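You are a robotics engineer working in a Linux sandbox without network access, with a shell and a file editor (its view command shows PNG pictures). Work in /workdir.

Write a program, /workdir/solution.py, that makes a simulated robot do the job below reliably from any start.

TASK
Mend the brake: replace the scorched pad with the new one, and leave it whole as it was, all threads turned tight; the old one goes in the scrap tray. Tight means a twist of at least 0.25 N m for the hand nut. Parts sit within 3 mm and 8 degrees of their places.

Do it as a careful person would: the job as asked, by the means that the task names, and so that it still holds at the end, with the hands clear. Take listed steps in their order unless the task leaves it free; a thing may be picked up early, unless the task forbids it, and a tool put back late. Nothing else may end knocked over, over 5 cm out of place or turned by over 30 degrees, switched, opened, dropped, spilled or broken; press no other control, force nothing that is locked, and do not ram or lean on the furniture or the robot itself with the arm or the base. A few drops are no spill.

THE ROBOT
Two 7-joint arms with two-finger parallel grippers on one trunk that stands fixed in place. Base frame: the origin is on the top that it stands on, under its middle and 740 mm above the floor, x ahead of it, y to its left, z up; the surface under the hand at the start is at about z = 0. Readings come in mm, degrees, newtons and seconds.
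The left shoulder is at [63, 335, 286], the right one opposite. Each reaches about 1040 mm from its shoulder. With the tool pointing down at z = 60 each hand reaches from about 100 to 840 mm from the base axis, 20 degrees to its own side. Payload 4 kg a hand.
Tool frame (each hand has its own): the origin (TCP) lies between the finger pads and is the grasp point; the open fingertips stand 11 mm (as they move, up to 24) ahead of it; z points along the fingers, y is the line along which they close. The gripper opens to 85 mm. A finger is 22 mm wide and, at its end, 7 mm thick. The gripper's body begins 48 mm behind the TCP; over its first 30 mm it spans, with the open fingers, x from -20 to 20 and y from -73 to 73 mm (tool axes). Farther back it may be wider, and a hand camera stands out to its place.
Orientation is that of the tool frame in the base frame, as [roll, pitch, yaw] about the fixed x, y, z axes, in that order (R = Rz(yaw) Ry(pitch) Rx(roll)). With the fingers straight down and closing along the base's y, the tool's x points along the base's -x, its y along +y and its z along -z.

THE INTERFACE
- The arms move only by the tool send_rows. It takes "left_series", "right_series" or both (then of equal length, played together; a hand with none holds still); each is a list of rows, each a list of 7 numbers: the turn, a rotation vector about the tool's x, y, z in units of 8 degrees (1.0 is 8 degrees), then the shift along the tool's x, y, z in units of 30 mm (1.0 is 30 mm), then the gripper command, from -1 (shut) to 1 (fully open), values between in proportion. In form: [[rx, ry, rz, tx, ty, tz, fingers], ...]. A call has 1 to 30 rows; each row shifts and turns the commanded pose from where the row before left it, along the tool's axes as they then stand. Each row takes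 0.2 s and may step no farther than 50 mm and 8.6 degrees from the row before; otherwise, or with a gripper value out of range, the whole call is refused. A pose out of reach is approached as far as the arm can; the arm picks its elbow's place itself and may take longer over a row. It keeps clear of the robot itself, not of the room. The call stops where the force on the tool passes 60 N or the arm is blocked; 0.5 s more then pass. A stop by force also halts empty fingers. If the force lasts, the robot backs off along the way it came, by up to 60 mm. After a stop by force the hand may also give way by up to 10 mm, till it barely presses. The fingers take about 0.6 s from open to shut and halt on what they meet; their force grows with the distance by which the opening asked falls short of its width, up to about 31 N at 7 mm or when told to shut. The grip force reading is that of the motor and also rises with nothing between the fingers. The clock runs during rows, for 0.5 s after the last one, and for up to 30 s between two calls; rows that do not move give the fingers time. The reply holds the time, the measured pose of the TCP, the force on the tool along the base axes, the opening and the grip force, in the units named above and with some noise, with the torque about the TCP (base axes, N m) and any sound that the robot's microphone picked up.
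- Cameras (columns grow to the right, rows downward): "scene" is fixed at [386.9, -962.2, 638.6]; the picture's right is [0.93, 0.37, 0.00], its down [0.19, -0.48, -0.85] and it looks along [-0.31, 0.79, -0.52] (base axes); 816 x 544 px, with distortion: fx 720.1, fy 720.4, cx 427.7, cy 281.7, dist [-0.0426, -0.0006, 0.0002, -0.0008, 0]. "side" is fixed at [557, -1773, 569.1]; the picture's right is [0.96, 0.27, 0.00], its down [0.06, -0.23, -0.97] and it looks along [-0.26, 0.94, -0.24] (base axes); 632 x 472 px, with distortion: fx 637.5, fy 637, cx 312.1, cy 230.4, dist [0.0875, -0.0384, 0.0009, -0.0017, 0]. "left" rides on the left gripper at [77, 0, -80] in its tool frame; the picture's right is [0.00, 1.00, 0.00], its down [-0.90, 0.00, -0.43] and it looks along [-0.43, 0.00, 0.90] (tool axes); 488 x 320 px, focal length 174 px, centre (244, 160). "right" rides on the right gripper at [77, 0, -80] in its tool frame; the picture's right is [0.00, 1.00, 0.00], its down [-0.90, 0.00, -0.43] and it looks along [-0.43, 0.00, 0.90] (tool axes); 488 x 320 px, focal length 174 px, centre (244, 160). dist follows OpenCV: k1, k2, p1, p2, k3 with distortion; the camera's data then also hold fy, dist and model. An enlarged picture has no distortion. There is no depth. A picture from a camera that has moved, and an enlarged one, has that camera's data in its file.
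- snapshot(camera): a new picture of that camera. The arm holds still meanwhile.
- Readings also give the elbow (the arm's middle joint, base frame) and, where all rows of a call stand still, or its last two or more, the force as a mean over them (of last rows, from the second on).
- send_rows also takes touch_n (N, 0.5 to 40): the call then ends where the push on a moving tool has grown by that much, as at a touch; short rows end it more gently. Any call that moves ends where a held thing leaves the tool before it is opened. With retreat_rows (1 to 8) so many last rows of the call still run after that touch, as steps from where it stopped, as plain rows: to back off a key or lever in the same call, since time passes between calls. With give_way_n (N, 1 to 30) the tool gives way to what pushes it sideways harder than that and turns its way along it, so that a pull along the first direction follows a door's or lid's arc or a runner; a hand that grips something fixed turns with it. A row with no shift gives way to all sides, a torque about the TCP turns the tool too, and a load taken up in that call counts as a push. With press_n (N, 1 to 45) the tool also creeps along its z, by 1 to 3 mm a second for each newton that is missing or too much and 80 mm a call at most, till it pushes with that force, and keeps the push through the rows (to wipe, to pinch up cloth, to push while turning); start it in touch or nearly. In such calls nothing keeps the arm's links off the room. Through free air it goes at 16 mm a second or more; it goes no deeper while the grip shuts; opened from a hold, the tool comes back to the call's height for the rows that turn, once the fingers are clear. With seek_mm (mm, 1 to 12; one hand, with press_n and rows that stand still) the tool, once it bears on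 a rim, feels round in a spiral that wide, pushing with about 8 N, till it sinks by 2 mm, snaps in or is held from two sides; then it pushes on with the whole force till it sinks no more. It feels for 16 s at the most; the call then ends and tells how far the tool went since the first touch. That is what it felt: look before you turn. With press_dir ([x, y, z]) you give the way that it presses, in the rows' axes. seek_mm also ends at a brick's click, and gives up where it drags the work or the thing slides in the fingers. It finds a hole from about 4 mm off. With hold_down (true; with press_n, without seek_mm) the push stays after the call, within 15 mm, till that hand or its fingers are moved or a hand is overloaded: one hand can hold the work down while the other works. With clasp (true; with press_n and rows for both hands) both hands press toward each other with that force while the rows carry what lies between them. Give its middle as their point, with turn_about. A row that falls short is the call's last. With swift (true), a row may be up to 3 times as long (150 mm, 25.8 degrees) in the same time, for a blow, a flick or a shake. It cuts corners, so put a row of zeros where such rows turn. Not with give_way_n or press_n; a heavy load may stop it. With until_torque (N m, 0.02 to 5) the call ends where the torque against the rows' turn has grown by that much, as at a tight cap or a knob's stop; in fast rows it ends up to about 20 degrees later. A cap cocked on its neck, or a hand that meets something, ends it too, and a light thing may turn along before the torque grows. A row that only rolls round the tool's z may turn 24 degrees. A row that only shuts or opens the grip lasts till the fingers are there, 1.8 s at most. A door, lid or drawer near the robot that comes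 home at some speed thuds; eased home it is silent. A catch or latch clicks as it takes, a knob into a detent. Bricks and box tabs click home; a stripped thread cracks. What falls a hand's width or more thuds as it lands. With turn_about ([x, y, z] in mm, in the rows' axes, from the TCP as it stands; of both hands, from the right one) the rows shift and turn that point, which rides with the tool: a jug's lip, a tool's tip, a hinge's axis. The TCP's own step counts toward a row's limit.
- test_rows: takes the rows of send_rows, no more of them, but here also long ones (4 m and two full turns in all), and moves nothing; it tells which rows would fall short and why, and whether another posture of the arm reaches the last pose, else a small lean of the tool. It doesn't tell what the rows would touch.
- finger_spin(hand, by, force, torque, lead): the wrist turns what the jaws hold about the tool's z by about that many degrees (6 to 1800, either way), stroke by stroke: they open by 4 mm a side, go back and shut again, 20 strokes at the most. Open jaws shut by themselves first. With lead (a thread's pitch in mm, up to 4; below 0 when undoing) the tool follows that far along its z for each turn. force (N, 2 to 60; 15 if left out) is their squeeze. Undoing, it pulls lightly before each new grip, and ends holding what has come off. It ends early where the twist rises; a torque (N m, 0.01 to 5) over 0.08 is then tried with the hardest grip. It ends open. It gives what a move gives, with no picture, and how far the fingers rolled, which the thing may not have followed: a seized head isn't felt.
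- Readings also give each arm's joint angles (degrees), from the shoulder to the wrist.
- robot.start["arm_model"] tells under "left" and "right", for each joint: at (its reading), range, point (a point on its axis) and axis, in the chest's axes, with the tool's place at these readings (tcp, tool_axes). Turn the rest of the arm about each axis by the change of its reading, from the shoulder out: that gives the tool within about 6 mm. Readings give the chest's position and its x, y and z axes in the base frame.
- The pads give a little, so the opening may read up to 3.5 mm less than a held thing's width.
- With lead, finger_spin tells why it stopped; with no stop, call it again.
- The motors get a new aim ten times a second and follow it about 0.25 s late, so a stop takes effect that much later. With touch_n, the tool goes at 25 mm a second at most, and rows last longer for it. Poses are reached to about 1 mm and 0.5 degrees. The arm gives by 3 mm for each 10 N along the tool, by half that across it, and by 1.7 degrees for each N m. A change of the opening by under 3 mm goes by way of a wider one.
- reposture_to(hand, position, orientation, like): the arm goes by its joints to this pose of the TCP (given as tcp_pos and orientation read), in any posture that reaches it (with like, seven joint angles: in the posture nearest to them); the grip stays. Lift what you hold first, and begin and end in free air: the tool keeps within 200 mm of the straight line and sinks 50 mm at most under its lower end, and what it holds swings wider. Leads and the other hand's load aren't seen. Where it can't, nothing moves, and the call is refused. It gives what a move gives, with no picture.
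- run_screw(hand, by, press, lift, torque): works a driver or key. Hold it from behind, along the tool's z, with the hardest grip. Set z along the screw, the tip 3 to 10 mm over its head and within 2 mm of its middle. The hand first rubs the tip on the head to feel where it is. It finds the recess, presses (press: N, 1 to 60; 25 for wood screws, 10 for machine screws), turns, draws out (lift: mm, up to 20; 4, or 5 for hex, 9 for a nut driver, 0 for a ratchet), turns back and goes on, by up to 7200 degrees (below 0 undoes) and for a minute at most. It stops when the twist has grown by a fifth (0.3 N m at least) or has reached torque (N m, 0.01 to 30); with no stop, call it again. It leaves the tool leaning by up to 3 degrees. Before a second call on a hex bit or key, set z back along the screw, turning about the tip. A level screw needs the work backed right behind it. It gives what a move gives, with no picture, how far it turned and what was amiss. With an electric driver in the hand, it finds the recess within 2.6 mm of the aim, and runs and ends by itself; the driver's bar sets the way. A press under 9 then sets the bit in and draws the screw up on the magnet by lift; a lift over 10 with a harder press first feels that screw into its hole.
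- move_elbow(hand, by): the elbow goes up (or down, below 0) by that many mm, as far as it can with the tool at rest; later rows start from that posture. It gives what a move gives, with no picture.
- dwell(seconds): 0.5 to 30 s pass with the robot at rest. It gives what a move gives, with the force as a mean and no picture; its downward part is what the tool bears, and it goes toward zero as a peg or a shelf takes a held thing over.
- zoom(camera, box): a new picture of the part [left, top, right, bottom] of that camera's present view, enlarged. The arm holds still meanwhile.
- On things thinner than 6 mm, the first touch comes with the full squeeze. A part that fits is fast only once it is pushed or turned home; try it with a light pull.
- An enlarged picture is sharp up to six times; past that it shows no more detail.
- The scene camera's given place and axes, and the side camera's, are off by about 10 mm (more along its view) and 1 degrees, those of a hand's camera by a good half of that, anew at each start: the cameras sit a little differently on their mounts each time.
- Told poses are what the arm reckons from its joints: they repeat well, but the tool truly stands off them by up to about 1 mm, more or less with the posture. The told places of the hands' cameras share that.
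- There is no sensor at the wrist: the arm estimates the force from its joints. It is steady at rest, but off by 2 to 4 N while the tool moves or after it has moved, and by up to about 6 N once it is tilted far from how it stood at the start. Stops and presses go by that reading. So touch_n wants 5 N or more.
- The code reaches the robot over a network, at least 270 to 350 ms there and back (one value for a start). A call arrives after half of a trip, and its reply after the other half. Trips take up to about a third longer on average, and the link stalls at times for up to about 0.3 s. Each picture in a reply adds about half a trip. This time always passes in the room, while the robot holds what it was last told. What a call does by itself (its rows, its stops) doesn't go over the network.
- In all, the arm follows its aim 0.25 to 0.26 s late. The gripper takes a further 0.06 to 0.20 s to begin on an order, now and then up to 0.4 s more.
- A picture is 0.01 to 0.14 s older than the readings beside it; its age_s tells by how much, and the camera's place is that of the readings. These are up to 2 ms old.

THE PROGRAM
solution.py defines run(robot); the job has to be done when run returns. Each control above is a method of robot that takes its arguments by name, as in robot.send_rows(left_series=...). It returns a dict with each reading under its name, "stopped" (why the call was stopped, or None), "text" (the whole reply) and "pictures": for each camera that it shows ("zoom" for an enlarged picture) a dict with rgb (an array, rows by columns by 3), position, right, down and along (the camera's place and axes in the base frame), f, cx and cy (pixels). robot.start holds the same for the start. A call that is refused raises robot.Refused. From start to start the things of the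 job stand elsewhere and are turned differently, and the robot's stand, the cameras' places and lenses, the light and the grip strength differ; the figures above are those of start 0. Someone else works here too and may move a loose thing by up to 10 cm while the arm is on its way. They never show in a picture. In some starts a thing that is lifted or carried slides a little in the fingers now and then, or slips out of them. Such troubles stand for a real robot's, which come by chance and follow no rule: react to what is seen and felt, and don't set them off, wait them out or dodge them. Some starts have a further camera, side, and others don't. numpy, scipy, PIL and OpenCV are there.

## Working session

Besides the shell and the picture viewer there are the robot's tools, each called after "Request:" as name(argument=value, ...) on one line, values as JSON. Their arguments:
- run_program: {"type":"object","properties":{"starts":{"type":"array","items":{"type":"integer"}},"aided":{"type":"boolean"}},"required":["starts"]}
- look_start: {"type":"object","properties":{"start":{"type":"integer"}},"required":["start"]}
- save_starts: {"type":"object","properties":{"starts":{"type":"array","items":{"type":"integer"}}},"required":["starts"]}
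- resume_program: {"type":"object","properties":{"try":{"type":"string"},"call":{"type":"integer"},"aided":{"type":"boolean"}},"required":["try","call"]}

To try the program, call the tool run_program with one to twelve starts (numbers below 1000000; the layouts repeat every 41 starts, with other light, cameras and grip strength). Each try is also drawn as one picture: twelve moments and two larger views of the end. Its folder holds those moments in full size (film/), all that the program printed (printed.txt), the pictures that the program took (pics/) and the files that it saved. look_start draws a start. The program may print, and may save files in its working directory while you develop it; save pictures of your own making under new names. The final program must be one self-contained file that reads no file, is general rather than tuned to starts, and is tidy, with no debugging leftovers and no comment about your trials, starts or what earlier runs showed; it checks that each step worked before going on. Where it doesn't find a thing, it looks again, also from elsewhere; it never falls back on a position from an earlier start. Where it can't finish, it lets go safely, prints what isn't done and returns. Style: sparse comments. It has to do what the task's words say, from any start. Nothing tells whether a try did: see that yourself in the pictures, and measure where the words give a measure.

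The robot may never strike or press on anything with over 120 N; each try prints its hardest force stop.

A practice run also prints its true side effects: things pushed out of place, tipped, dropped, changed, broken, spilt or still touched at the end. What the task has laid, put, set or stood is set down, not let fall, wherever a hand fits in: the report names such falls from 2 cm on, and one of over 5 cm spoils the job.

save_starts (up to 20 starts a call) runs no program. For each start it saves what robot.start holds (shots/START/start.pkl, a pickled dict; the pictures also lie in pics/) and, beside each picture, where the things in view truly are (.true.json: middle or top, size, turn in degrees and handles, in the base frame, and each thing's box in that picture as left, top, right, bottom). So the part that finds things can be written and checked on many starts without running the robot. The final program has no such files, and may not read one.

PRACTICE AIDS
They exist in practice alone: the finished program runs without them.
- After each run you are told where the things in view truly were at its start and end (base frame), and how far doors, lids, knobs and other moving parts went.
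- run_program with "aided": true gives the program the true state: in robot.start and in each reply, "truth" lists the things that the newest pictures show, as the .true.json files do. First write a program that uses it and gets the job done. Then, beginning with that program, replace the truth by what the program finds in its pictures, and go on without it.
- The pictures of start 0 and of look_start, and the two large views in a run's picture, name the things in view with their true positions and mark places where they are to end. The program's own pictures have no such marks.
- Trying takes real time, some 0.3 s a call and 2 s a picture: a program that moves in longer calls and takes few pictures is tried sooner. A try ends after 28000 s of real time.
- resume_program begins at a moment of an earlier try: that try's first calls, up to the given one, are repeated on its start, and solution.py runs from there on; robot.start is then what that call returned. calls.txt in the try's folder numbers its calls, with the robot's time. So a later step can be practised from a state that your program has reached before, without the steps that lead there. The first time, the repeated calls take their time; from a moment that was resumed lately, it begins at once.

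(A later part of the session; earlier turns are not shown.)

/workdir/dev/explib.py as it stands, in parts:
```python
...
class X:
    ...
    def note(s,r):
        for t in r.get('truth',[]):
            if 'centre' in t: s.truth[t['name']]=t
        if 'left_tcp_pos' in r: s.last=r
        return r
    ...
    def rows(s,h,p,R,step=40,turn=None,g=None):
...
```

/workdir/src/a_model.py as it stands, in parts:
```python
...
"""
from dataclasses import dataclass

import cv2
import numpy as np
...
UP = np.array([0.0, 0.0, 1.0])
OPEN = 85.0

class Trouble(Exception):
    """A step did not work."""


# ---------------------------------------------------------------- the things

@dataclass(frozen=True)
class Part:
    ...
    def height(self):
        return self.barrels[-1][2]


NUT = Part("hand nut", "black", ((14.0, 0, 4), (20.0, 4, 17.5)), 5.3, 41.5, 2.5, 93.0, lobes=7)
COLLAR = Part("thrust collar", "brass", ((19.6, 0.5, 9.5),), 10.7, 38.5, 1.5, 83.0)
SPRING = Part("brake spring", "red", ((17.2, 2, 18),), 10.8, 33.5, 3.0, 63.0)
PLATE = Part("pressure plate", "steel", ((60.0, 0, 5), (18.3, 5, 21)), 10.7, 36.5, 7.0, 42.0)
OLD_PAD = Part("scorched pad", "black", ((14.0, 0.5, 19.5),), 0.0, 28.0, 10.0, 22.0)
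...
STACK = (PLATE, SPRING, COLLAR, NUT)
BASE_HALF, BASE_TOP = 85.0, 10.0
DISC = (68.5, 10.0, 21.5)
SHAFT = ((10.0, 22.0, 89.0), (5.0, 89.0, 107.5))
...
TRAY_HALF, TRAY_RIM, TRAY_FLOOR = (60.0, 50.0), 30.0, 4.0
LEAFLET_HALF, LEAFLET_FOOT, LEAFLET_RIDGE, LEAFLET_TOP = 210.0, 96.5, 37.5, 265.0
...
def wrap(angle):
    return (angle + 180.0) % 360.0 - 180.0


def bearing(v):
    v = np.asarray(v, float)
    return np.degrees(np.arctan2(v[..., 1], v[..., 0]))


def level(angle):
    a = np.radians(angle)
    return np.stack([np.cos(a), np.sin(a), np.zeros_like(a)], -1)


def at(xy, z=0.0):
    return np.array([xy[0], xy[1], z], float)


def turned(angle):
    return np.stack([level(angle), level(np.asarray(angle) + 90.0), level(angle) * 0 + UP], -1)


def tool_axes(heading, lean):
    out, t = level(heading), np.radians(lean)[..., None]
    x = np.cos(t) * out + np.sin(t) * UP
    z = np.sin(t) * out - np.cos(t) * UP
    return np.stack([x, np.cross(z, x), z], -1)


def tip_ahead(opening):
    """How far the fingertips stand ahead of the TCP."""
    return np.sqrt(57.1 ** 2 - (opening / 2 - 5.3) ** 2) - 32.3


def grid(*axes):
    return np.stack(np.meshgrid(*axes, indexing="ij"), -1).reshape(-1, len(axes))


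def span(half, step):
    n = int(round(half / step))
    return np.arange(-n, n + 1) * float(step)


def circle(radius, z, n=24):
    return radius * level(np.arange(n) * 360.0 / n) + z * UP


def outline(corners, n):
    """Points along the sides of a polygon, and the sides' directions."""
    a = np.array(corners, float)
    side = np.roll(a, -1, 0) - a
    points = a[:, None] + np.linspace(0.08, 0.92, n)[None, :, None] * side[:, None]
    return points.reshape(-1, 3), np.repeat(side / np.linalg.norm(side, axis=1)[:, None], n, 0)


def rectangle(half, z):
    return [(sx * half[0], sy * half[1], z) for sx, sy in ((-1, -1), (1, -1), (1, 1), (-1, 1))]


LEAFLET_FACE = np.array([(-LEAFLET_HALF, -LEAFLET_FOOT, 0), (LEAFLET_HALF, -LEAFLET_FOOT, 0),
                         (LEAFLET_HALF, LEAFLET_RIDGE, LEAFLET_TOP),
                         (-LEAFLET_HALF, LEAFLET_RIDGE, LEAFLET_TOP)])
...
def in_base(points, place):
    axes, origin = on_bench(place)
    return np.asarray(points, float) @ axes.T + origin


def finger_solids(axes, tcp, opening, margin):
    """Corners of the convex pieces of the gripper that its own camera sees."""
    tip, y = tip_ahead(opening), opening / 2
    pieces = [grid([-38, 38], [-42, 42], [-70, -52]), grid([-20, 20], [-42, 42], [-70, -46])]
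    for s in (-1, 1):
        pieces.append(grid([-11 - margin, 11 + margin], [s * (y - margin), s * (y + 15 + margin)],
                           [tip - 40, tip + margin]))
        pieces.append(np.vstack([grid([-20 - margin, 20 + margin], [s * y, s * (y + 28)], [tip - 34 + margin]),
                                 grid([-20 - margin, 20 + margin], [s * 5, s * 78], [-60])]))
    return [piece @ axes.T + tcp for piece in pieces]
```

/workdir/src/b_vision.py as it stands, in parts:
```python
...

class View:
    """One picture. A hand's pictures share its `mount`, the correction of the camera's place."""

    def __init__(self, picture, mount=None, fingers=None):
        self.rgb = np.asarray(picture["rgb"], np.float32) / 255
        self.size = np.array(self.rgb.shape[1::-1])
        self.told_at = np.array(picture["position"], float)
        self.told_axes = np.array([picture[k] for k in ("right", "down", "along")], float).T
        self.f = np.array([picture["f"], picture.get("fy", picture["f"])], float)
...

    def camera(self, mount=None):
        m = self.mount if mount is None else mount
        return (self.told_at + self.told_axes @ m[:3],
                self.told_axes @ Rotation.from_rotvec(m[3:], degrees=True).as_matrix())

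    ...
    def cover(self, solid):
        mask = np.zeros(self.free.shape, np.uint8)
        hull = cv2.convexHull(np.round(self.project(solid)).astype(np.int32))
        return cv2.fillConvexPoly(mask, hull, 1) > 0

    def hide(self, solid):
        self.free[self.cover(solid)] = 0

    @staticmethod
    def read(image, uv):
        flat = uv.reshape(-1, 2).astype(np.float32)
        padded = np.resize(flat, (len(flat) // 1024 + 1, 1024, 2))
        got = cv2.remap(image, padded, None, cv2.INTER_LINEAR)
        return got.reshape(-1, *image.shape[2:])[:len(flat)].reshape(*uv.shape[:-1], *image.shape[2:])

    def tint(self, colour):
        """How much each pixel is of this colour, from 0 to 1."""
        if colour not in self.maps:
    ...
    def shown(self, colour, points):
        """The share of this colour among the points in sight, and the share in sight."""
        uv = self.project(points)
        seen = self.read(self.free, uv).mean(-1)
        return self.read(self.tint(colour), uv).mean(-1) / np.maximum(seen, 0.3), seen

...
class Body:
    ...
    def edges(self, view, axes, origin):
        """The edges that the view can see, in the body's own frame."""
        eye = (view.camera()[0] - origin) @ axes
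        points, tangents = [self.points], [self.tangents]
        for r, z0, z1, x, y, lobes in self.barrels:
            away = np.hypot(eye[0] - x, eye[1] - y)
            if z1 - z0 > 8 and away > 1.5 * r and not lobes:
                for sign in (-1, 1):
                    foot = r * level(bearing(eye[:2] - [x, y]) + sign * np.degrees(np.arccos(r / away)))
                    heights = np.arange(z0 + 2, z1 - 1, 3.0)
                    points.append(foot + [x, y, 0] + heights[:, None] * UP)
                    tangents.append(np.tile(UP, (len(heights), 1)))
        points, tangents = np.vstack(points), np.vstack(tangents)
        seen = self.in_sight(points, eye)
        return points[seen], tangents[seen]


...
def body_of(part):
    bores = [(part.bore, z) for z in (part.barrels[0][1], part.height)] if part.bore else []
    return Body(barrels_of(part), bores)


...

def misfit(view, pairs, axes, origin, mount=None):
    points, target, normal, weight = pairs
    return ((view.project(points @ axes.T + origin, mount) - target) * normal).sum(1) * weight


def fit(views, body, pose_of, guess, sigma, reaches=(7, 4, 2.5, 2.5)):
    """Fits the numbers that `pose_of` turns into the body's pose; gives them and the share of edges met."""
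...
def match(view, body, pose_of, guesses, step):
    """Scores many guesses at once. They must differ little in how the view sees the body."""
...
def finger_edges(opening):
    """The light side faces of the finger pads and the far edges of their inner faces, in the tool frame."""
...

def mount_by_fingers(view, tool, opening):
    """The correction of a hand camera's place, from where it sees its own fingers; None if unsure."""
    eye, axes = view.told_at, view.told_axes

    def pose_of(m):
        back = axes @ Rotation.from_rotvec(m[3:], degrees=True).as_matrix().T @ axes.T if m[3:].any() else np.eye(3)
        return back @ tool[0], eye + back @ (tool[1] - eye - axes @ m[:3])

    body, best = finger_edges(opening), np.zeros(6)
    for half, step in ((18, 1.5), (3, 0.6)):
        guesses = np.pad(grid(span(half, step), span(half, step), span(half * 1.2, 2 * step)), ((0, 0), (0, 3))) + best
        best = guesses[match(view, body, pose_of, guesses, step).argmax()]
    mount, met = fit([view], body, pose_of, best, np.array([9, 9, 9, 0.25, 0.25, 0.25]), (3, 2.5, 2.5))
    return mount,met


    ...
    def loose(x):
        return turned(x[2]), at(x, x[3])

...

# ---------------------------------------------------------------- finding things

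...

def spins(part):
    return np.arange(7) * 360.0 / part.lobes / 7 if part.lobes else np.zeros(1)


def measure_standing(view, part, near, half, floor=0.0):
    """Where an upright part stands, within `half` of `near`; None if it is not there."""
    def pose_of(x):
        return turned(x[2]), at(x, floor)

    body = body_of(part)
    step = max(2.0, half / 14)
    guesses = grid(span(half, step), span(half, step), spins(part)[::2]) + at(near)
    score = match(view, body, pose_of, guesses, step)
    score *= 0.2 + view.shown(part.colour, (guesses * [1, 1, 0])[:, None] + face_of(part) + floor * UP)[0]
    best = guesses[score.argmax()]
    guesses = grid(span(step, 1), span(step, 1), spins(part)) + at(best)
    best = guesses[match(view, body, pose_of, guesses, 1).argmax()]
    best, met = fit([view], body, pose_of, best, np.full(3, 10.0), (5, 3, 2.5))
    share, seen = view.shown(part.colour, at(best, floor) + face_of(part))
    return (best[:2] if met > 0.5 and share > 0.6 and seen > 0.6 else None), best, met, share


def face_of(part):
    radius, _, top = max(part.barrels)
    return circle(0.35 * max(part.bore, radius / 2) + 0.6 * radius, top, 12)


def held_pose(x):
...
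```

View /workdir/pics/t.png

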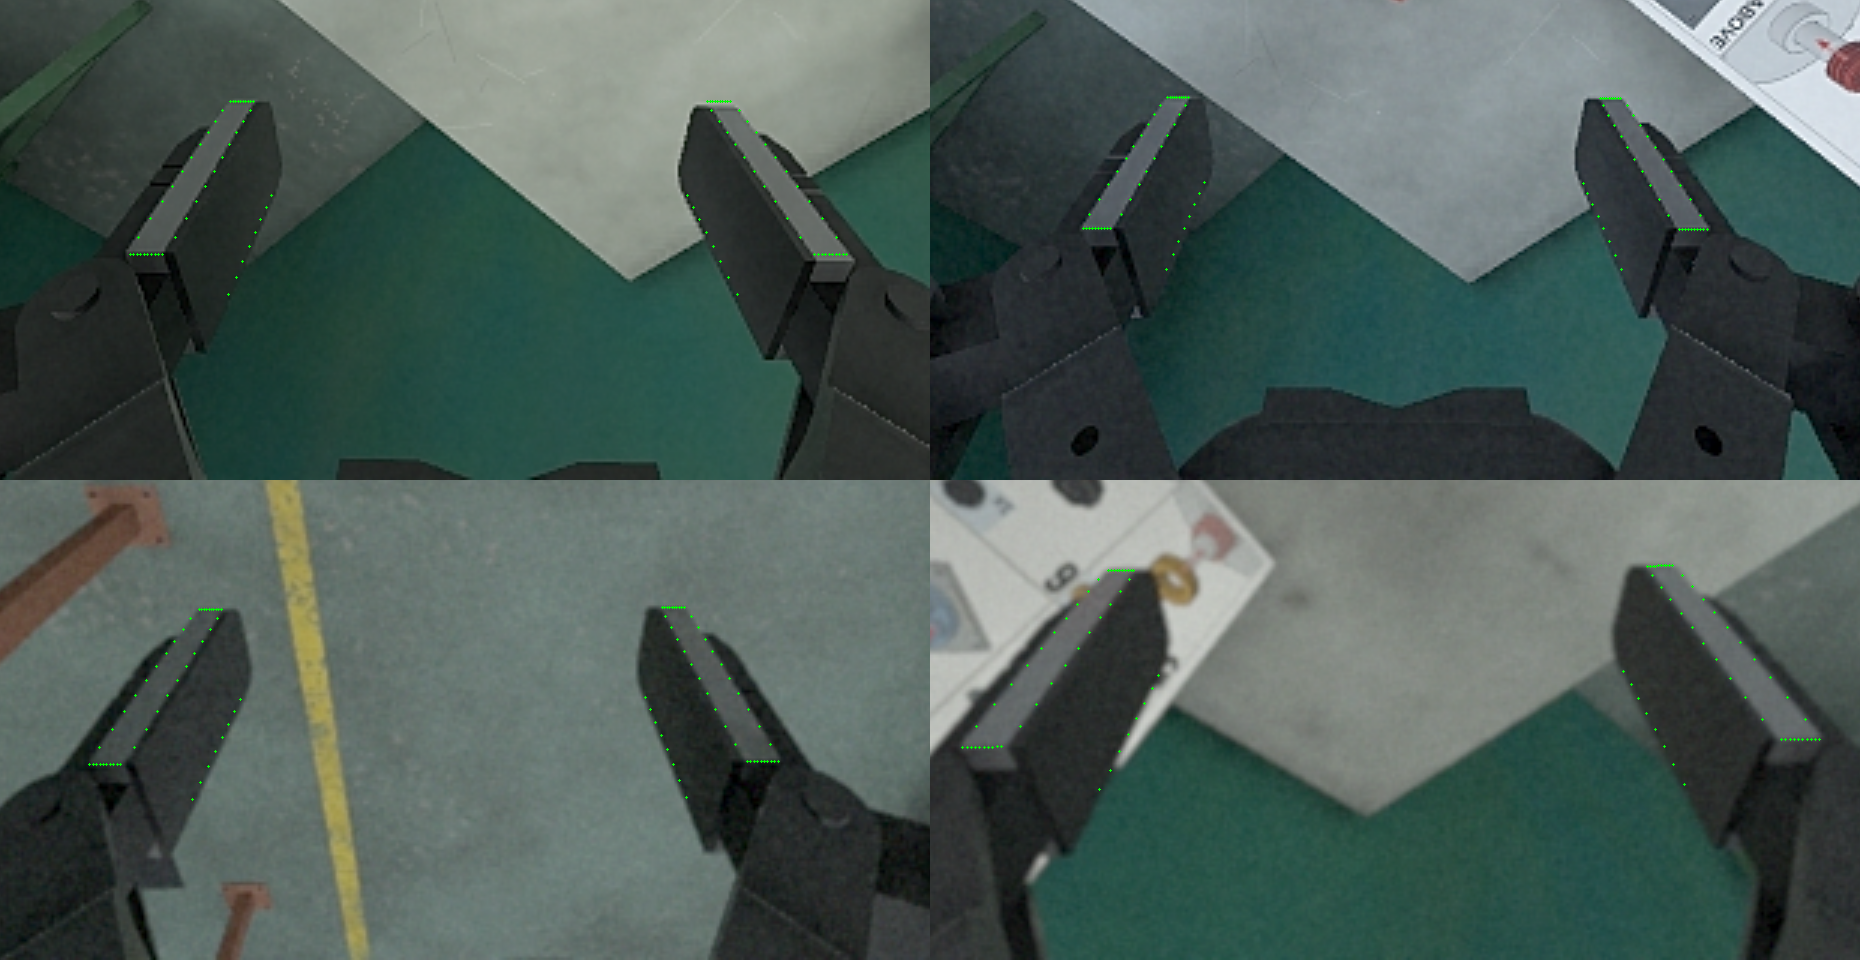

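```bash
cd /workdir && python - <<'E'
import re
s=open('src/a_model.py').read()
s=s[:s.index('def finger_solids')]+'''def finger_solids(opening):
    """Corners of the convex pieces of the gripper that its own camera sees, in the tool frame."""
    tip, y = tip_ahead(opening), opening / 2
    pieces = [grid([-38, 38], [-42, 42], [-70, -52]), grid([-20, 20], [-42, 42], [-70, -46])]
    for s in (-1, 1):
        pieces += [np.vstack([grid([-11.5, 11.5], [s * y, s * (y + 7.5)], [tip - 42, tip - 5]),
                              grid([-8, 8], [s * y, s * (y + 7.5)], [tip - 1.5])]),
                   grid([-9, 9], [s * (y + 6), s * (y + 14)], [tip - 42, tip - 11]),
                   np.vstack([grid([-15, 15], [s * y, s * (y + 20)], [tip - 37]),
                              grid([-21, 21], [s * 5, s * 78], [-60])])]
    return pieces
'''
s=s.replace('''class Trouble(Exception):
    """A step did not work."""
''','''class Trouble(Exception):
    """A step did not work."""


class Dropped(Trouble):
    """A part has left the fingers."""
''')
s=s.replace('from dataclasses import dataclass\n','from dataclasses import dataclass\nfrom itertools import islice\n')
s=s.replace('''        return self.barrels[-1][2]
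''','''        return self.barrels[-1][2]

    @property
    def waist(self):
        """Height of the middle of what the fingers cover."""
        return (self.tips + self.height) / 2
''')
s=s.replace('''def tip_ahead(''','''def norm(v):
    return np.linalg.norm(v, axis=-1)


def raised(pose, by):
    return pose + np.array([0, 0, by, 0, 0])


def tip_ahead(''')
open('src/a_model.py','w').write(s)

s=open('src/b_vision.py').read()
a=s.index('class View:'); b=s.index('    def camera(')
s=s[:a]+'''HAND_CAMERA = np.array([77.0, 0.0, -80.0])
HAND_CAMERA_AXES = np.array([[0, 1, 0], [-0.9027, 0, -0.4304], [-0.4304, 0, 0.9027]]).T
HAND_FOCAL, HAND_PICTURE = 173.5, np.array([488, 320])


class View:
    """One picture, with the correction of its camera's place: a shift and a turn in the camera's axes."""

    def __init__(self, picture, shift=0.0, mount=None):
        self.rgb = np.asarray(picture["rgb"], np.float32) / 255
        self.eye = np.array(picture["position"], float) + shift
        self.axes = np.array([picture[k] for k in ("right", "down", "along")], float).T
        self.fixed = mount is None
        if not self.fixed:
            tool_turn = self.axes @ HAND_CAMERA_AXES.T
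            self.tool = tool_turn, self.eye - tool_turn @ HAND_CAMERA
            self.eye = self.eye + self.axes @ mount[:3]
            self.axes = self.axes @ Rotation.from_rotvec(mount[3:], degrees=True).as_matrix()
        self.f = np.array([picture["f"], picture.get("fy", picture["f"])], float)
        self.centre = np.array([picture["cx"], picture["cy"]], float) - 0.5
        self.dist = picture.get("dist")
        self.tone = cv2.GaussianBlur(np.log(self.rgb + 0.06), (0, 0), 0.9)
        self.free = np.ones(self.rgb.shape[:2], np.float32)
        self.maps = {}

    def project(self, points):
        d = (points - self.eye) @ self.axes
        xy = d[..., :2] / np.maximum(d[..., 2:], 1.0)
        if self.dist is not None:
            r2 = np.minimum((xy ** 2).sum(-1, keepdims=True), 1.5)
            xy = xy * (1 + self.dist[0] * r2 + self.dist[1] * r2 ** 2)
        return np.clip(xy * self.f + self.centre, -9e3, 9e3)

    def scale(self, point):
        return self.f[0] / max((point - self.eye) @ self.axes[:, 2], 30.0)

    def hide(self, solid):
        solid = solid[(solid - self.eye) @ self.axes[:, 2] > 10]
        if len(solid) > 2:
            cv2.fillConvexPoly(self.free, cv2.convexHull(np.round(self.project(solid)).astype(np.int32)), 0)

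'''+s[s.index('    @staticmethod\n    def read'):]
s=s.replace("eye = (view.camera()[0] - origin) @ axes","eye = (view.eye - origin) @ axes")
s=s.replace('''def misfit(view, pairs, axes, origin, mount=None):
    points, target, normal, weight = pairs
    return ((view.project(points @ axes.T + origin, mount) - target)''','''def misfit(view, pairs, axes, origin):
    points, target, normal, weight = pairs
    return ((view.project(points @ axes.T + origin) - target)''')
a=s.index('def mount_by_fingers'); b=s.index('# ---------------------------------------------------------------- finding things')
s=s[:a]+'''def mount_by_fingers(view, opening):
    """The correction of a hand camera's place, from where it sees its own fingers, and the share of edges met."""
    axes, (tool_turn, tcp) = view.axes, view.tool

    def shifted(m):
        return tool_turn, tcp - axes @ m[:3]

    def pose_of(m):
        back = axes @ Rotation.from_rotvec(m[3:], degrees=True).as_matrix().T @ axes.T
        return back @ tool_turn, view.eye + back @ (shifted(m)[1] - view.eye)

    body, best = finger_edges(opening), np.zeros(3)
    for half, step in ((18, 1.5), (3, 0.6)):
        guesses = grid(span(half, step), span(half, step), span(half * 1.2, 2 * step)) + best
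        best = guesses[match(view, body, shifted, guesses, step).argmax()]
    return fit([view], body, pose_of, np.r_[best, 0, 0, 0], np.array([9, 9, 9, 0.25, 0.25, 0.4]), (7, 5, 3, 2.5))


'''+s[b:]
s=s[:s.index('def spins(part)')]+'''def spins(part):
    return np.arange(7) * 360.0 / part.lobes / 7 if part.lobes else np.zeros(1)


def face_of(part):
    radius, _, top = max(part.barrels)
    return circle(0.35 * max(part.bore, radius / 2) + 0.6 * radius, top, 12)


def measure_standing(view, part, near, half, floor=0.0):
    """Where an upright part stands, within `half` of `near`; None if it is not there."""
    def pose_of(x):
        return turned(x[2]), at(x, floor)

    body = body_of(part)
    step = np.clip(half / 14, 1.5, 4.0)
    guesses = grid(span(half, step), span(half, step), spins(part)[::2]) + at(near)
    score = match(view, body, pose_of, guesses, step)
    score *= 0.2 + view.shown(part.colour, (guesses * [1, 1, 0])[:, None] + face_of(part) + floor * UP)[0]
    best = guesses[score.argmax()]
    guesses = grid(span(step, 1), span(step, 1), spins(part)) + at(best)
    best = guesses[match(view, body, pose_of, guesses, 1).argmax()]
    best, met = fit([view], body, pose_of, best, np.full(3, 10.0), (5, 3, 2.5))
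    share, seen = view.shown(part.colour, at(best, floor) + face_of(part))
    note("standing", part.name, best, met, share, seen)
    return best[:2] if met > 0.5 and share > 0.6 and seen > 0.5 else None
'''
open('src/b_vision.py','w').write(s)
E
cat > src/c_room.py <<'E'


# ---------------------------------------------------------------- the room

UPPER_ARM, FOREARM, WRIST = 421.0, 314.5, 309.6
LEAFLET_SOLID = np.vstack([outline(LEAFLET_FACE, 9)[0], LEAFLET_FACE, rectangle((LEAFLET_HALF, LEAFLET_FOOT), 0)])


def joined(a, b):
    """Distance to what two solids share, from the distances to each."""
    return np.hypot(np.maximum(a, 0), np.maximum(b, 0)) + np.minimum(np.maximum(a, b), 0)


def to_post(points, xy, radius, top):
    return joined(norm(points[..., :2] - xy[:2]) - radius, points[..., 2] - top)


def to_block(points, place, half, top):
    x, y, z = np.moveaxis((points - at(place)) @ turned(place[2]), -1, 0)
    return joined(joined(abs(x) - half[0], abs(y) - half[1]), z - top)


def to_rod(points, a, b, radius):
    t = np.clip(((points - a) * (b - a)).sum(-1) / ((b - a) ** 2).sum(-1), 0, 1)
    return norm(points - a - t[..., None] * (b - a)) - radius


def to_leaflet(points, place):
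    x, y, z = np.moveaxis((points - at(place)) @ turned(place[2]), -1, 0)
    slopes = [((s * y - LEAFLET_FOOT) * LEAFLET_TOP + z * run) / np.hypot(LEAFLET_TOP, run)
              for s, run in ((-1, LEAFLET_FOOT + LEAFLET_RIDGE), (1, LEAFLET_FOOT - LEAFLET_RIDGE))]
    return joined(abs(x) - LEAFLET_HALF, np.max(slopes + [z - LEAFLET_TOP], 0))


def to_mast(points):
    return np.min([to_post(points, np.zeros(2), 45, 90), to_block(points, (-22.0, 0.0, 0.0), (93, 28), 110),
                   to_rod(points, np.array([-5.0, 0, 110]), np.array([-160.0, 0, 740]), 18)], 0)


def to_shoulder(points, shoulder):
    return np.minimum(to_post(points, shoulder, 47, shoulder[2]), norm(points - shoulder) - 60)


def hand_balls(opening):
    """[x, y, z, radius] of balls that fill the wrist, the cameras and the gripper, in the tool frame."""
    tip, y = tip_ahead(opening), opening / 2
    balls = [(0, 0, z, 39) for z in range(-105, -270, -32)]
    balls += [(0, 0, -WRIST, 55), (0, 0, -66, 20), (82, 0, -92, 19), (85, 0, -112, 19), (55, 0, -100, 14),
              (-44, 0, -92, 13), (-44, 0, -114, 13), (58, 0, -152, 22)]
    for s in (-1, 1):
        balls += [(58, s * 28, -152, 22), (0, s * 25, -64, 21), (0, s * (40 + 0.14 * opening), -62, 21),
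                  (0, s * (y + 12), tip - 48, 17), (0, s * (y + 6), tip - 26, 11),
                  (4, s * (y + 4), tip - 8, 7), (-4, s * (y + 4), tip - 8, 7)]
    return np.array(balls, float)


def load_balls(part):
    """The same for a part, in its own frame."""
    rings = [np.c_[circle(r - 7, z0 + 7, int(r / 2.5)), np.full(int(r / 2.5), 8.0)] for r, z0, _ in part.barrels]
    return np.vstack(rings)


def highest_elbow(shoulder, wrist):
    reach = norm(wrist - shoulder)[..., None]
    ahead = (wrist - shoulder) / reach
    along = (UPPER_ARM ** 2 - FOREARM ** 2 + reach ** 2) / (2 * reach)
    above = UP - ahead[..., 2:] * ahead
    above /= norm(above)[..., None]
    return shoulder + along * ahead + np.sqrt(np.maximum(UPPER_ARM ** 2 - along ** 2, 0)) * above


class Room:
    """What is known to stand on the bench. Places are [x, y, yaw]."""

    def __init__(self):
        self.shoulders = []
        self.brake = self.leaflet = self.tray = None
        self.surveyed = False
        self.stack = list(STACK)
        self.loose = {}

    def gap(self, points, skip=()):
        """How far the points are from the things, less a margin for each."""
        if not self.surveyed:
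            return points[..., 2] - LEAFLET_TOP - 10
        gaps = [to_leaflet(points, self.leaflet) - 16]
        if "tray" not in skip:
            gaps.append(to_block(points, self.tray, TRAY_HALF, TRAY_RIM) - 6)
        if "brake" not in skip:
            gaps += [to_block(points, self.brake, (BASE_HALF, BASE_HALF), BASE_TOP + 3) - 4,
                     to_post(points, self.brake, DISC[0], PLATE.seat) - 5]
            gaps += [to_post(points, self.brake, r, part.seat + top) - 5
                     for part in self.stack for r, _, top in part.barrels]
        if "shaft" not in skip:
            gaps += [to_post(points, self.brake, r, top) - 3 for r, _, top in SHAFT]
        gaps += [to_post(points, spot, r, spot[2] + top) - 4
                 for part, spot in self.loose.items() if part not in skip for r, _, top in part.barrels]
        return np.min(gaps, 0)

    def before_wall(self, points):
        """The wall runs behind the leaflet; all that is known is that it lies behind it and both arms."""
        if self.leaflet is None:
            return np.full(points.shape[:-1], np.inf)
        back = level(self.leaflet[2] + 90 if not self.surveyed else self.brake[2] + 90)
        limit = max((in_base(LEAFLET_SOLID, self.leaflet) @ back).max(), (np.array(self.shoulders) @ back).max() + 75)
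        return limit - points @ back

    def free_spots(self, part):
        """Bench places for a part, among things that stand on the bench, with the cost of each."""
        known = [np.array(self.shoulders), circle(45, 0, 8), in_base(LEAFLET_FACE[:2], self.leaflet),
                 in_base(rectangle((BASE_HALF, BASE_HALF), 0), self.brake), in_base(rectangle(TRAY_HALF, 0), self.tray)]
        sides = ConvexHull(np.vstack(known)[:, :2]).equations
        spots = np.pad(grid(span(420, 12), span(420, 12)), ((0, 0), (0, 1))) + at(self.brake)
        inside = -(spots[:, :2] @ sides[:, :2].T + sides[:, 2]).max(1)
        gap = np.min([self.gap(spots, [part]), to_mast(spots) - 6]
                     + [to_shoulder(spots, shoulder) - 10 for shoulder in self.shoulders], 0) - part.radius
        good = (inside > 0.5 * part.radius) & (gap > 4)
        cost = 0.3 * norm(spots - at(self.brake)) + 2.5 * np.maximum(32 - gap, 0)
        return spots[good], cost[good]
E
cat > src/d_arm.py <<'E'


# ---------------------------------------------------------------- the arms

HEADINGS = np.arange(-180.0, 180.0, 15.0)
SHUT = 0.0


@dataclass
class Hold:
    """A part in the fingers: the middle of its underside in the tool frame, and the lean that keeps it upright."""
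    part: Part
    offset: np.ndarray
    lean: float

    def poses(self, spots, headings, leans=None):
        """Tool poses that bring the underside to the spots: one for each spot, heading and lean."""
        spots = np.atleast_2d(spots)
        index, heading, lean = grid(np.arange(len(spots)), headings, [self.lean] if leans is None else leans).T
        return np.c_[spots[index.astype(int)] - tool_axes(heading, lean) @ self.offset, heading, lean]

    def balls(self):
        balls = load_balls(self.part)
        return np.c_[balls[:, :3] @ tool_axes(0.0, self.lean) + self.offset, balls[:, 3]]


def grasps(part, spots, headings, leans):
    """Tool poses for gripping an upright part."""
    ahead = tip_ahead(part.width) - (part.waist - part.tips)
    return Hold(part, ahead * UP, 0.0).poses(spots + part.waist * UP, headings, leans)


class Arm:
    def __init__(self, robot, readings, room, name):
        self.robot, self.readings, self.room, self.name = robot, readings, room, name
        model = robot.start["arm_model"][name]
        self.shoulder = at(model["point"][0]) + readings["chest position"]
        self.roll_sense = np.sign(model["axis"][6][2])
        self.other = self.hold = None
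        self.opening = OPEN
        self.aim = self.tool()
        self.mount = np.zeros(6)
        picture = robot.start["pictures"][name]
        self.shift = self.aim[1] - View(picture, 0.0, self.mount).tool[1]
        self.mount = mount_by_fingers(View(picture, self.shift, self.mount), self.read("gripper_width"))[0]
        room.shoulders.append(self.shoulder)

    def read(self, what):
        return np.array(self.readings[f"{self.name}_{what}"], float)

    def tool(self):
        return Rotation.from_euler("xyz", self.read("orientation"), degrees=True).as_matrix(), self.read("tcp_pos")

    def pose(self, tool=None):
        axes, tcp = tool or self.tool()
        return np.r_[tcp, bearing(axes[:, 1]) + 90, np.degrees(np.arcsin(axes[2, 0]))]

    def underside(self):
        axes, tcp = self.tool()
        return tcp + axes @ self.hold.offset

    # ---- pictures

    def view(self, picture):
        view = View(picture, self.shift, self.mount)
        for solid in finger_solids(self.read("gripper_width")):
            view.hide(solid @ view.tool[0].T + view.tool[1])
        return view

    def picture(self, target=None, radius=0.0):
        """The whole view, or an enlarged one of what lies within `radius` of the target."""
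        if target is None:
            return self.robot.snapshot(camera=self.name)["pictures"][self.name]
        axes, tcp = self.tool()
        d = (axes.T @ (target - tcp) - HAND_CAMERA) @ HAND_CAMERA_AXES - self.mount[:3]
        scale = HAND_FOCAL / max(d[2], 30.0)
        half = HAND_PICTURE / 2 * np.clip(radius * scale * 2 / HAND_PICTURE[1], 1 / 6, 1)
        middle = np.clip(HAND_PICTURE / 2 + d[:2] * scale, half, HAND_PICTURE - half)
        box = [int(v) for v in np.r_[middle - half, middle + half]]
        return self.robot.zoom(camera=self.name, box=box)["pictures"]["zoom"]

    def look(self, target=None, radius=0.0):
        return self.view(self.picture(target, radius))

    def calibrate(self):
        axes, tcp = self.tool()
        picture = self.picture(tcp - 8 * axes[:, 2], 46)
        mount, met = mount_by_fingers(View(picture, self.shift, np.zeros(6)), self.read("gripper_width"))
        note("mount", self.name, self.mount, mount, met)
        if met > 0.7:
            self.mount = mount

    # ---- rows

    def row(self, turn=(0, 0, 0), shift=(0, 0, 0)):
        return [*(np.array(turn) / 8), *(np.array(shift) / 30), 2 * self.opening / OPEN - 1]

    def rows_through(self, poses):
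        rows, (axes, tcp) = [], self.aim
        for pose in poses:
            ahead = tool_axes(pose[3], pose[4])
            rows.append(self.row(Rotation.from_matrix(axes.T @ ahead).as_rotvec(degrees=True), axes.T @ (pose[:3] - tcp)))
            axes, tcp = ahead, pose[:3]
        return rows

    def rows_to(self, goal, step=40.0):
        start = self.pose(self.aim)
        change = np.r_[goal[:3] - start[:3], wrap(goal[3:] - start[3:])]
        count = int(max(norm(change[:3]) / step, norm(change[3:]) / 7.5)) + 1
        return self.rows_through(start + change * np.arange(1, count + 1)[:, None] / count)

    def rows_round(self, angle, rise):
        """Rows that turn the upright tool counter-clockwise, as seen from above, and raise it."""
        count = int(abs(angle) / 20.5) + 1
        return [self.row((0, 0, -angle / count), (0, 0, -rise / count))] * count

    def series(self, rows):
        return {f"{self.name}_series": [[float(v) for v in row] for row in rows]}

    def send(self, rows, **options):
        """Plays the rows; gives "touch" or "short" if they did not all run, else None."""
        for first in range(0, len(rows), 30):
            some = rows[first:first + 30]
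            reply = self.robot.send_rows(**self.series(some), **options)
            self.readings.update(reply)
            axes, tcp = start = self.aim
            for row in some:
                tcp = tcp + axes @ row[3:6] * 30
                axes = axes @ Rotation.from_rotvec(np.multiply(row[:3], 8), degrees=True).as_matrix()
            self.aim = axes, tcp
            stopped, short = reply["stopped"], "out of reach" in reply["text"]
            if stopped and "row's line" in stopped:
                way = (tcp - start[1]) / max(norm(tcp - start[1]), 1e-6)
                self.aim = axes, start[1] + way * ((self.tool()[1] - start[1]) @ way)
            elif stopped or short:
                self.aim = self.tool()
            if self.hold and self.read("gripper_width") < self.hold.part.width - 8:
                self.lose()
            if stopped and not options:
                raise Trouble(f"the {self.name} arm was stopped: {stopped}")
            if stopped or short:
                return "touch" if stopped else "short"
        return None

    def lose(self):
        part, spot = self.hold.part, self.underside()
        self.hold, self.room.loose[part] = None, at(spot)
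        raise Dropped(f"the {part.name} slipped out of the fingers")

    def line(self, goal, step=40.0):
        if self.send(self.rows_to(goal, step)):
            raise Trouble(f"the {self.name} hand fell short")

    def rise(self, by, step=15.0):
        self.line(raised(self.pose(self.aim), by), step)

    def feel_down(self, goal, force=8.0):
        """Lowers the tool to the goal or till it touches; tells whether it touched."""
        ended = self.send(self.rows_to(goal, 4.0), touch_n=force)
        if ended == "short":
            raise Trouble(f"the {self.name} hand fell short")
        return ended == "touch"

    def seek(self, width=5.0):
        down = [float(v) for v in -self.tool()[0][2]]
        self.send([self.row()] * 3, press_n=8, seek_mm=width, press_dir=down)
        self.aim = self.tool()

    def open(self, opening):
        self.hold = None
        if opening != self.opening:
            self.opening = opening
            self.send([self.row()])

    def shut(self, part, spot):
        """Grips the part whose underside is at the spot."""
        self.open(SHUT)
        if abs(self.read("gripper_width") - part.width) > 4:
            self.open(part.width + 20)
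            raise Trouble(f"the fingers missed the {part.name}")
        self.note_hold(part, spot)

    def note_hold(self, part, spot):
        axes, tcp = self.tool()
        self.hold = Hold(part, axes.T @ (spot - tcp) * [1, 0, 1], self.pose(self.aim)[4])

    def raise_elbow(self):
        axes, tcp = self.tool()
        if self.read("elbow")[2] < highest_elbow(self.shoulder, tcp - WRIST * axes[:, 2])[2] - 20:
            self.readings.update(self.robot.move_elbow(hand=self.name, by=300))

    # ---- planning

    def to_arm(self, points):
        axes, tcp = self.tool()
        elbow, wrist = self.read("elbow"), tcp - WRIST * axes[:, 2]
        return np.min([to_rod(points, self.shoulder, elbow, 50), to_rod(points, elbow, wrist, 50),
                       to_rod(points, wrist, tcp, 60), to_rod(points, tcp - 70 * axes[:, 2], tcp - 150 * axes[:, 2], 100)], 0)

    def clearance(self, poses, skip=(), opening=None, hold=None):
        """The least room to spare, in reach and round the arm, at each pose."""
        hold = hold or self.hold
        balls = hand_balls(opening or self.read("gripper_width"))
        if hold:
            balls = np.vstack([balls, hold.balls()])
        axes, tcp = tool_axes(poses[:, 3], poses[:, 4]), poses[:, :3]
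        hand = tcp[:, None] + balls[:, :3] @ axes.transpose(0, 2, 1)
        wrist = tcp - WRIST * axes[..., 2]
        elbow = highest_elbow(self.shoulder, wrist)
        links = ([self.shoulder + t * (elbow - self.shoulder) for t in (0.4, 0.6, 0.8, 1.0)]
                 + [elbow + t * (wrist - elbow) for t in (0.25, 0.5, 0.75)])
        points = np.concatenate([hand, np.stack(links, 1)], 1)
        gaps = [self.room.gap(points, skip), self.room.before_wall(points), to_mast(points) - 4,
                to_shoulder(points, self.other.shoulder) - 2]
        if "arm" not in skip:
            gaps.append(self.other.to_arm(points) - 2)
        around = np.min(gaps, 0) - np.r_[balls[:, 3], np.full(len(links), 50.0)]
        own = np.minimum(to_shoulder(hand, self.shoulder), to_rod(hand, self.shoulder, elbow[:, None], 50)) - balls[:, 3]
        reach = norm(wrist - self.shoulder)
        bend = np.degrees(np.arccos(np.clip(((wrist - elbow) * axes[..., 2]).sum(1) / FOREARM, -1, 1)))
        twist = wrap(poses[:, 3] - bearing(wrist - self.shoulder))
        return np.min([around.min(1), own.min(1) - 2, reach - 248, 728 - reach, 2 * (114 - bend), 168 - abs(twist)], 0)

    def spare(self, goals, rise, skip=(), opening=None, hold=None):
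        """The clearance on the way down to each goal."""
        steps = [self.clearance(raised(goals, by), skip, opening, hold) for by in np.linspace(0, rise, 1 + int(rise / 30 + 0.9))]
        return np.min(steps, 0)

    def polar(self, pose):
        """[radius, azimuth, z, twist, lean] about the arm's base."""
        out = pose[:2] - self.shoulder[:2]
        return np.array([norm(out), bearing(out), pose[2], wrap(pose[3] - bearing(out)), pose[4]])

    def trail(self, knots, step):
        """Poses through polar knots, at most `step` mm and a fifth as many degrees apart."""
        points = []
        for a, b in zip(knots, knots[1:]):
            d = b - a
            length = norm([d[0], np.radians(d[1]) * max(a[0], b[0]), d[2]])
            count = int(np.ceil(max(length, 5 * np.hypot(d[1] + d[3], d[4])) / step - 1e-3))
            points += [a + d * (i + 1) / count for i in range(count)]
        radius, azimuth, z, twist, lean = np.array(points or knots[-1:]).T
        return np.c_[self.shoulder[:2] + radius[:, None] * level(azimuth)[:, :2], z, azimuth + twist, lean]

    def routes(self, goal):
        """Clear routes to the goal: up, over and down if that will do, else by way of a third place."""
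        a, b = self.polar(self.pose(self.aim)), self.polar(goal)
        roll = self.roll_sense * self.read("joint angles")[6]
        a[3] = roll + wrap(a[3] - roll)

        def mixed(place, z, turn):
            return np.r_[place[:2], z, turn[3:]]

        def shapes():
            lowest = max(a[2], b[2])
            for z in [lowest] + [z for z in (110, 150, 190, 240, 300, 370) if z > lowest + 10]:
                up, over = mixed(a, z, a), mixed(b, z, b)
                yield from ([up, over], [up, mixed(a, z, b), over], [up, mixed(b, z, a), over])
            chance = np.random.default_rng(0)
            for spread in np.linspace(0.3, 1.3, 150):
                via = (a + b) / 2 + spread * chance.normal(size=5) * [90, 12, 0, 60, 5]
                za, via[2], zb = chance.uniform([a[2], lowest, b[2]], lowest + 160 * spread)
                yield [mixed(a, za, a), mixed(via, via[2], a if chance.random() < 0.5 else via), via, mixed(b, zb, b)]

        least = min(self.clearance(np.array([self.pose(self.aim), goal])).min(), 3.0) - 2.0
        for shape in shapes():
            knots = [a, *shape, b]
            if all(self.clearance(self.trail(knots, step)).min() > least for step in (60, 14)):
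                yield self.trail(knots, 39)

    def passes(self, rows):
        return "would fall short" not in self.robot.test_rows(**self.series(rows))["text"]

    def ranked(self, goals, cost, rise, skip=(), opening=None):
        """The goals that are clear, the best first."""
        here = self.polar(self.pose())
        twist = wrap(goals[:, 3] - bearing(goals[:, :2] - self.shoulder[:2]))
        cost = cost + 0.08 * abs(twist - here[3]) + 0.04 * abs(twist)
        order, found = np.argsort(cost), []
        for some in np.array_split(order, len(order) // 600 + 1):
            spare = self.spare(goals[some], rise, skip, opening)
            found += [(cost[i] + 2.5 * max(22 - s, 0), i) for i, s in zip(some, spare) if s > 0]
            if len(found) > 150:
                break
        return goals[[i for _, i in sorted(found)]]

    def approach(self, goals, cost=0.0, rise=0.0, skip=(), opening=None):
        """Goes to `rise` above the best goal that can be reached and gives that goal; None if there is none."""
        self.raise_elbow()
        failed = []
        for goal in self.ranked(goals, cost, rise, skip, opening):
            if len(failed) > 11:
                break
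            if any(norm(goal[:3] - bad[:3]) < 30 and norm(wrap(goal[3:] - bad[3:]) * [1, 6]) < 20 for bad in failed):
                continue
            kept, self.opening = self.opening, opening or self.opening
            for route in islice(self.routes(raised(goal, rise)), 3):
                thinned = route[::-len(route) // 28][::-1]
                if self.passes(self.rows_through([*thinned, goal])):
                    if self.send(self.rows_through(route)):
                        break
                    self.aim = self.aim[0], self.aim[1] + 0.3 * (self.tool()[1] - self.aim[1])
                    if opening and abs(self.read("gripper_width") - opening) > 4:
                        self.send([self.row()])
                    return goal
            self.opening = kept
            failed.append(goal)
        return None

    def go(self, goals, cost=0.0, rise=0.0, skip=(), opening=None):
        goal = self.approach(goals, cost, rise, skip, opening)
        if goal is None:
            raise Trouble(f"the {self.name} arm finds no way there")
        return goal

    def stand_aside(self, places):
        """Moves hand and elbow away from where the other arm is to work."""
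        here = self.polar(self.pose())
        radius, azimuth, twist = grid([320, 400, 480], np.arange(-160.0, 161, 10), [np.clip(here[3], -140, 140)]).T
        tcp = at(self.shoulder, 305) + radius[:, None] * level(azimuth)
        elbow = highest_elbow(self.shoulder, tcp + WRIST * UP)
        off = [norm(p[:, None, :2] - np.array([place[:2] for place in places])).min(1) for p in (elbow, tcp)]
        cost = 0.25 * abs(azimuth - here[1]) - np.minimum(off[0], 350) - 0.5 * np.minimum(off[1], 450)
        self.go(np.c_[tcp, azimuth + twist, 0 * twist], cost)
        self.raise_elbow()
E
```

```text
(no output)
```

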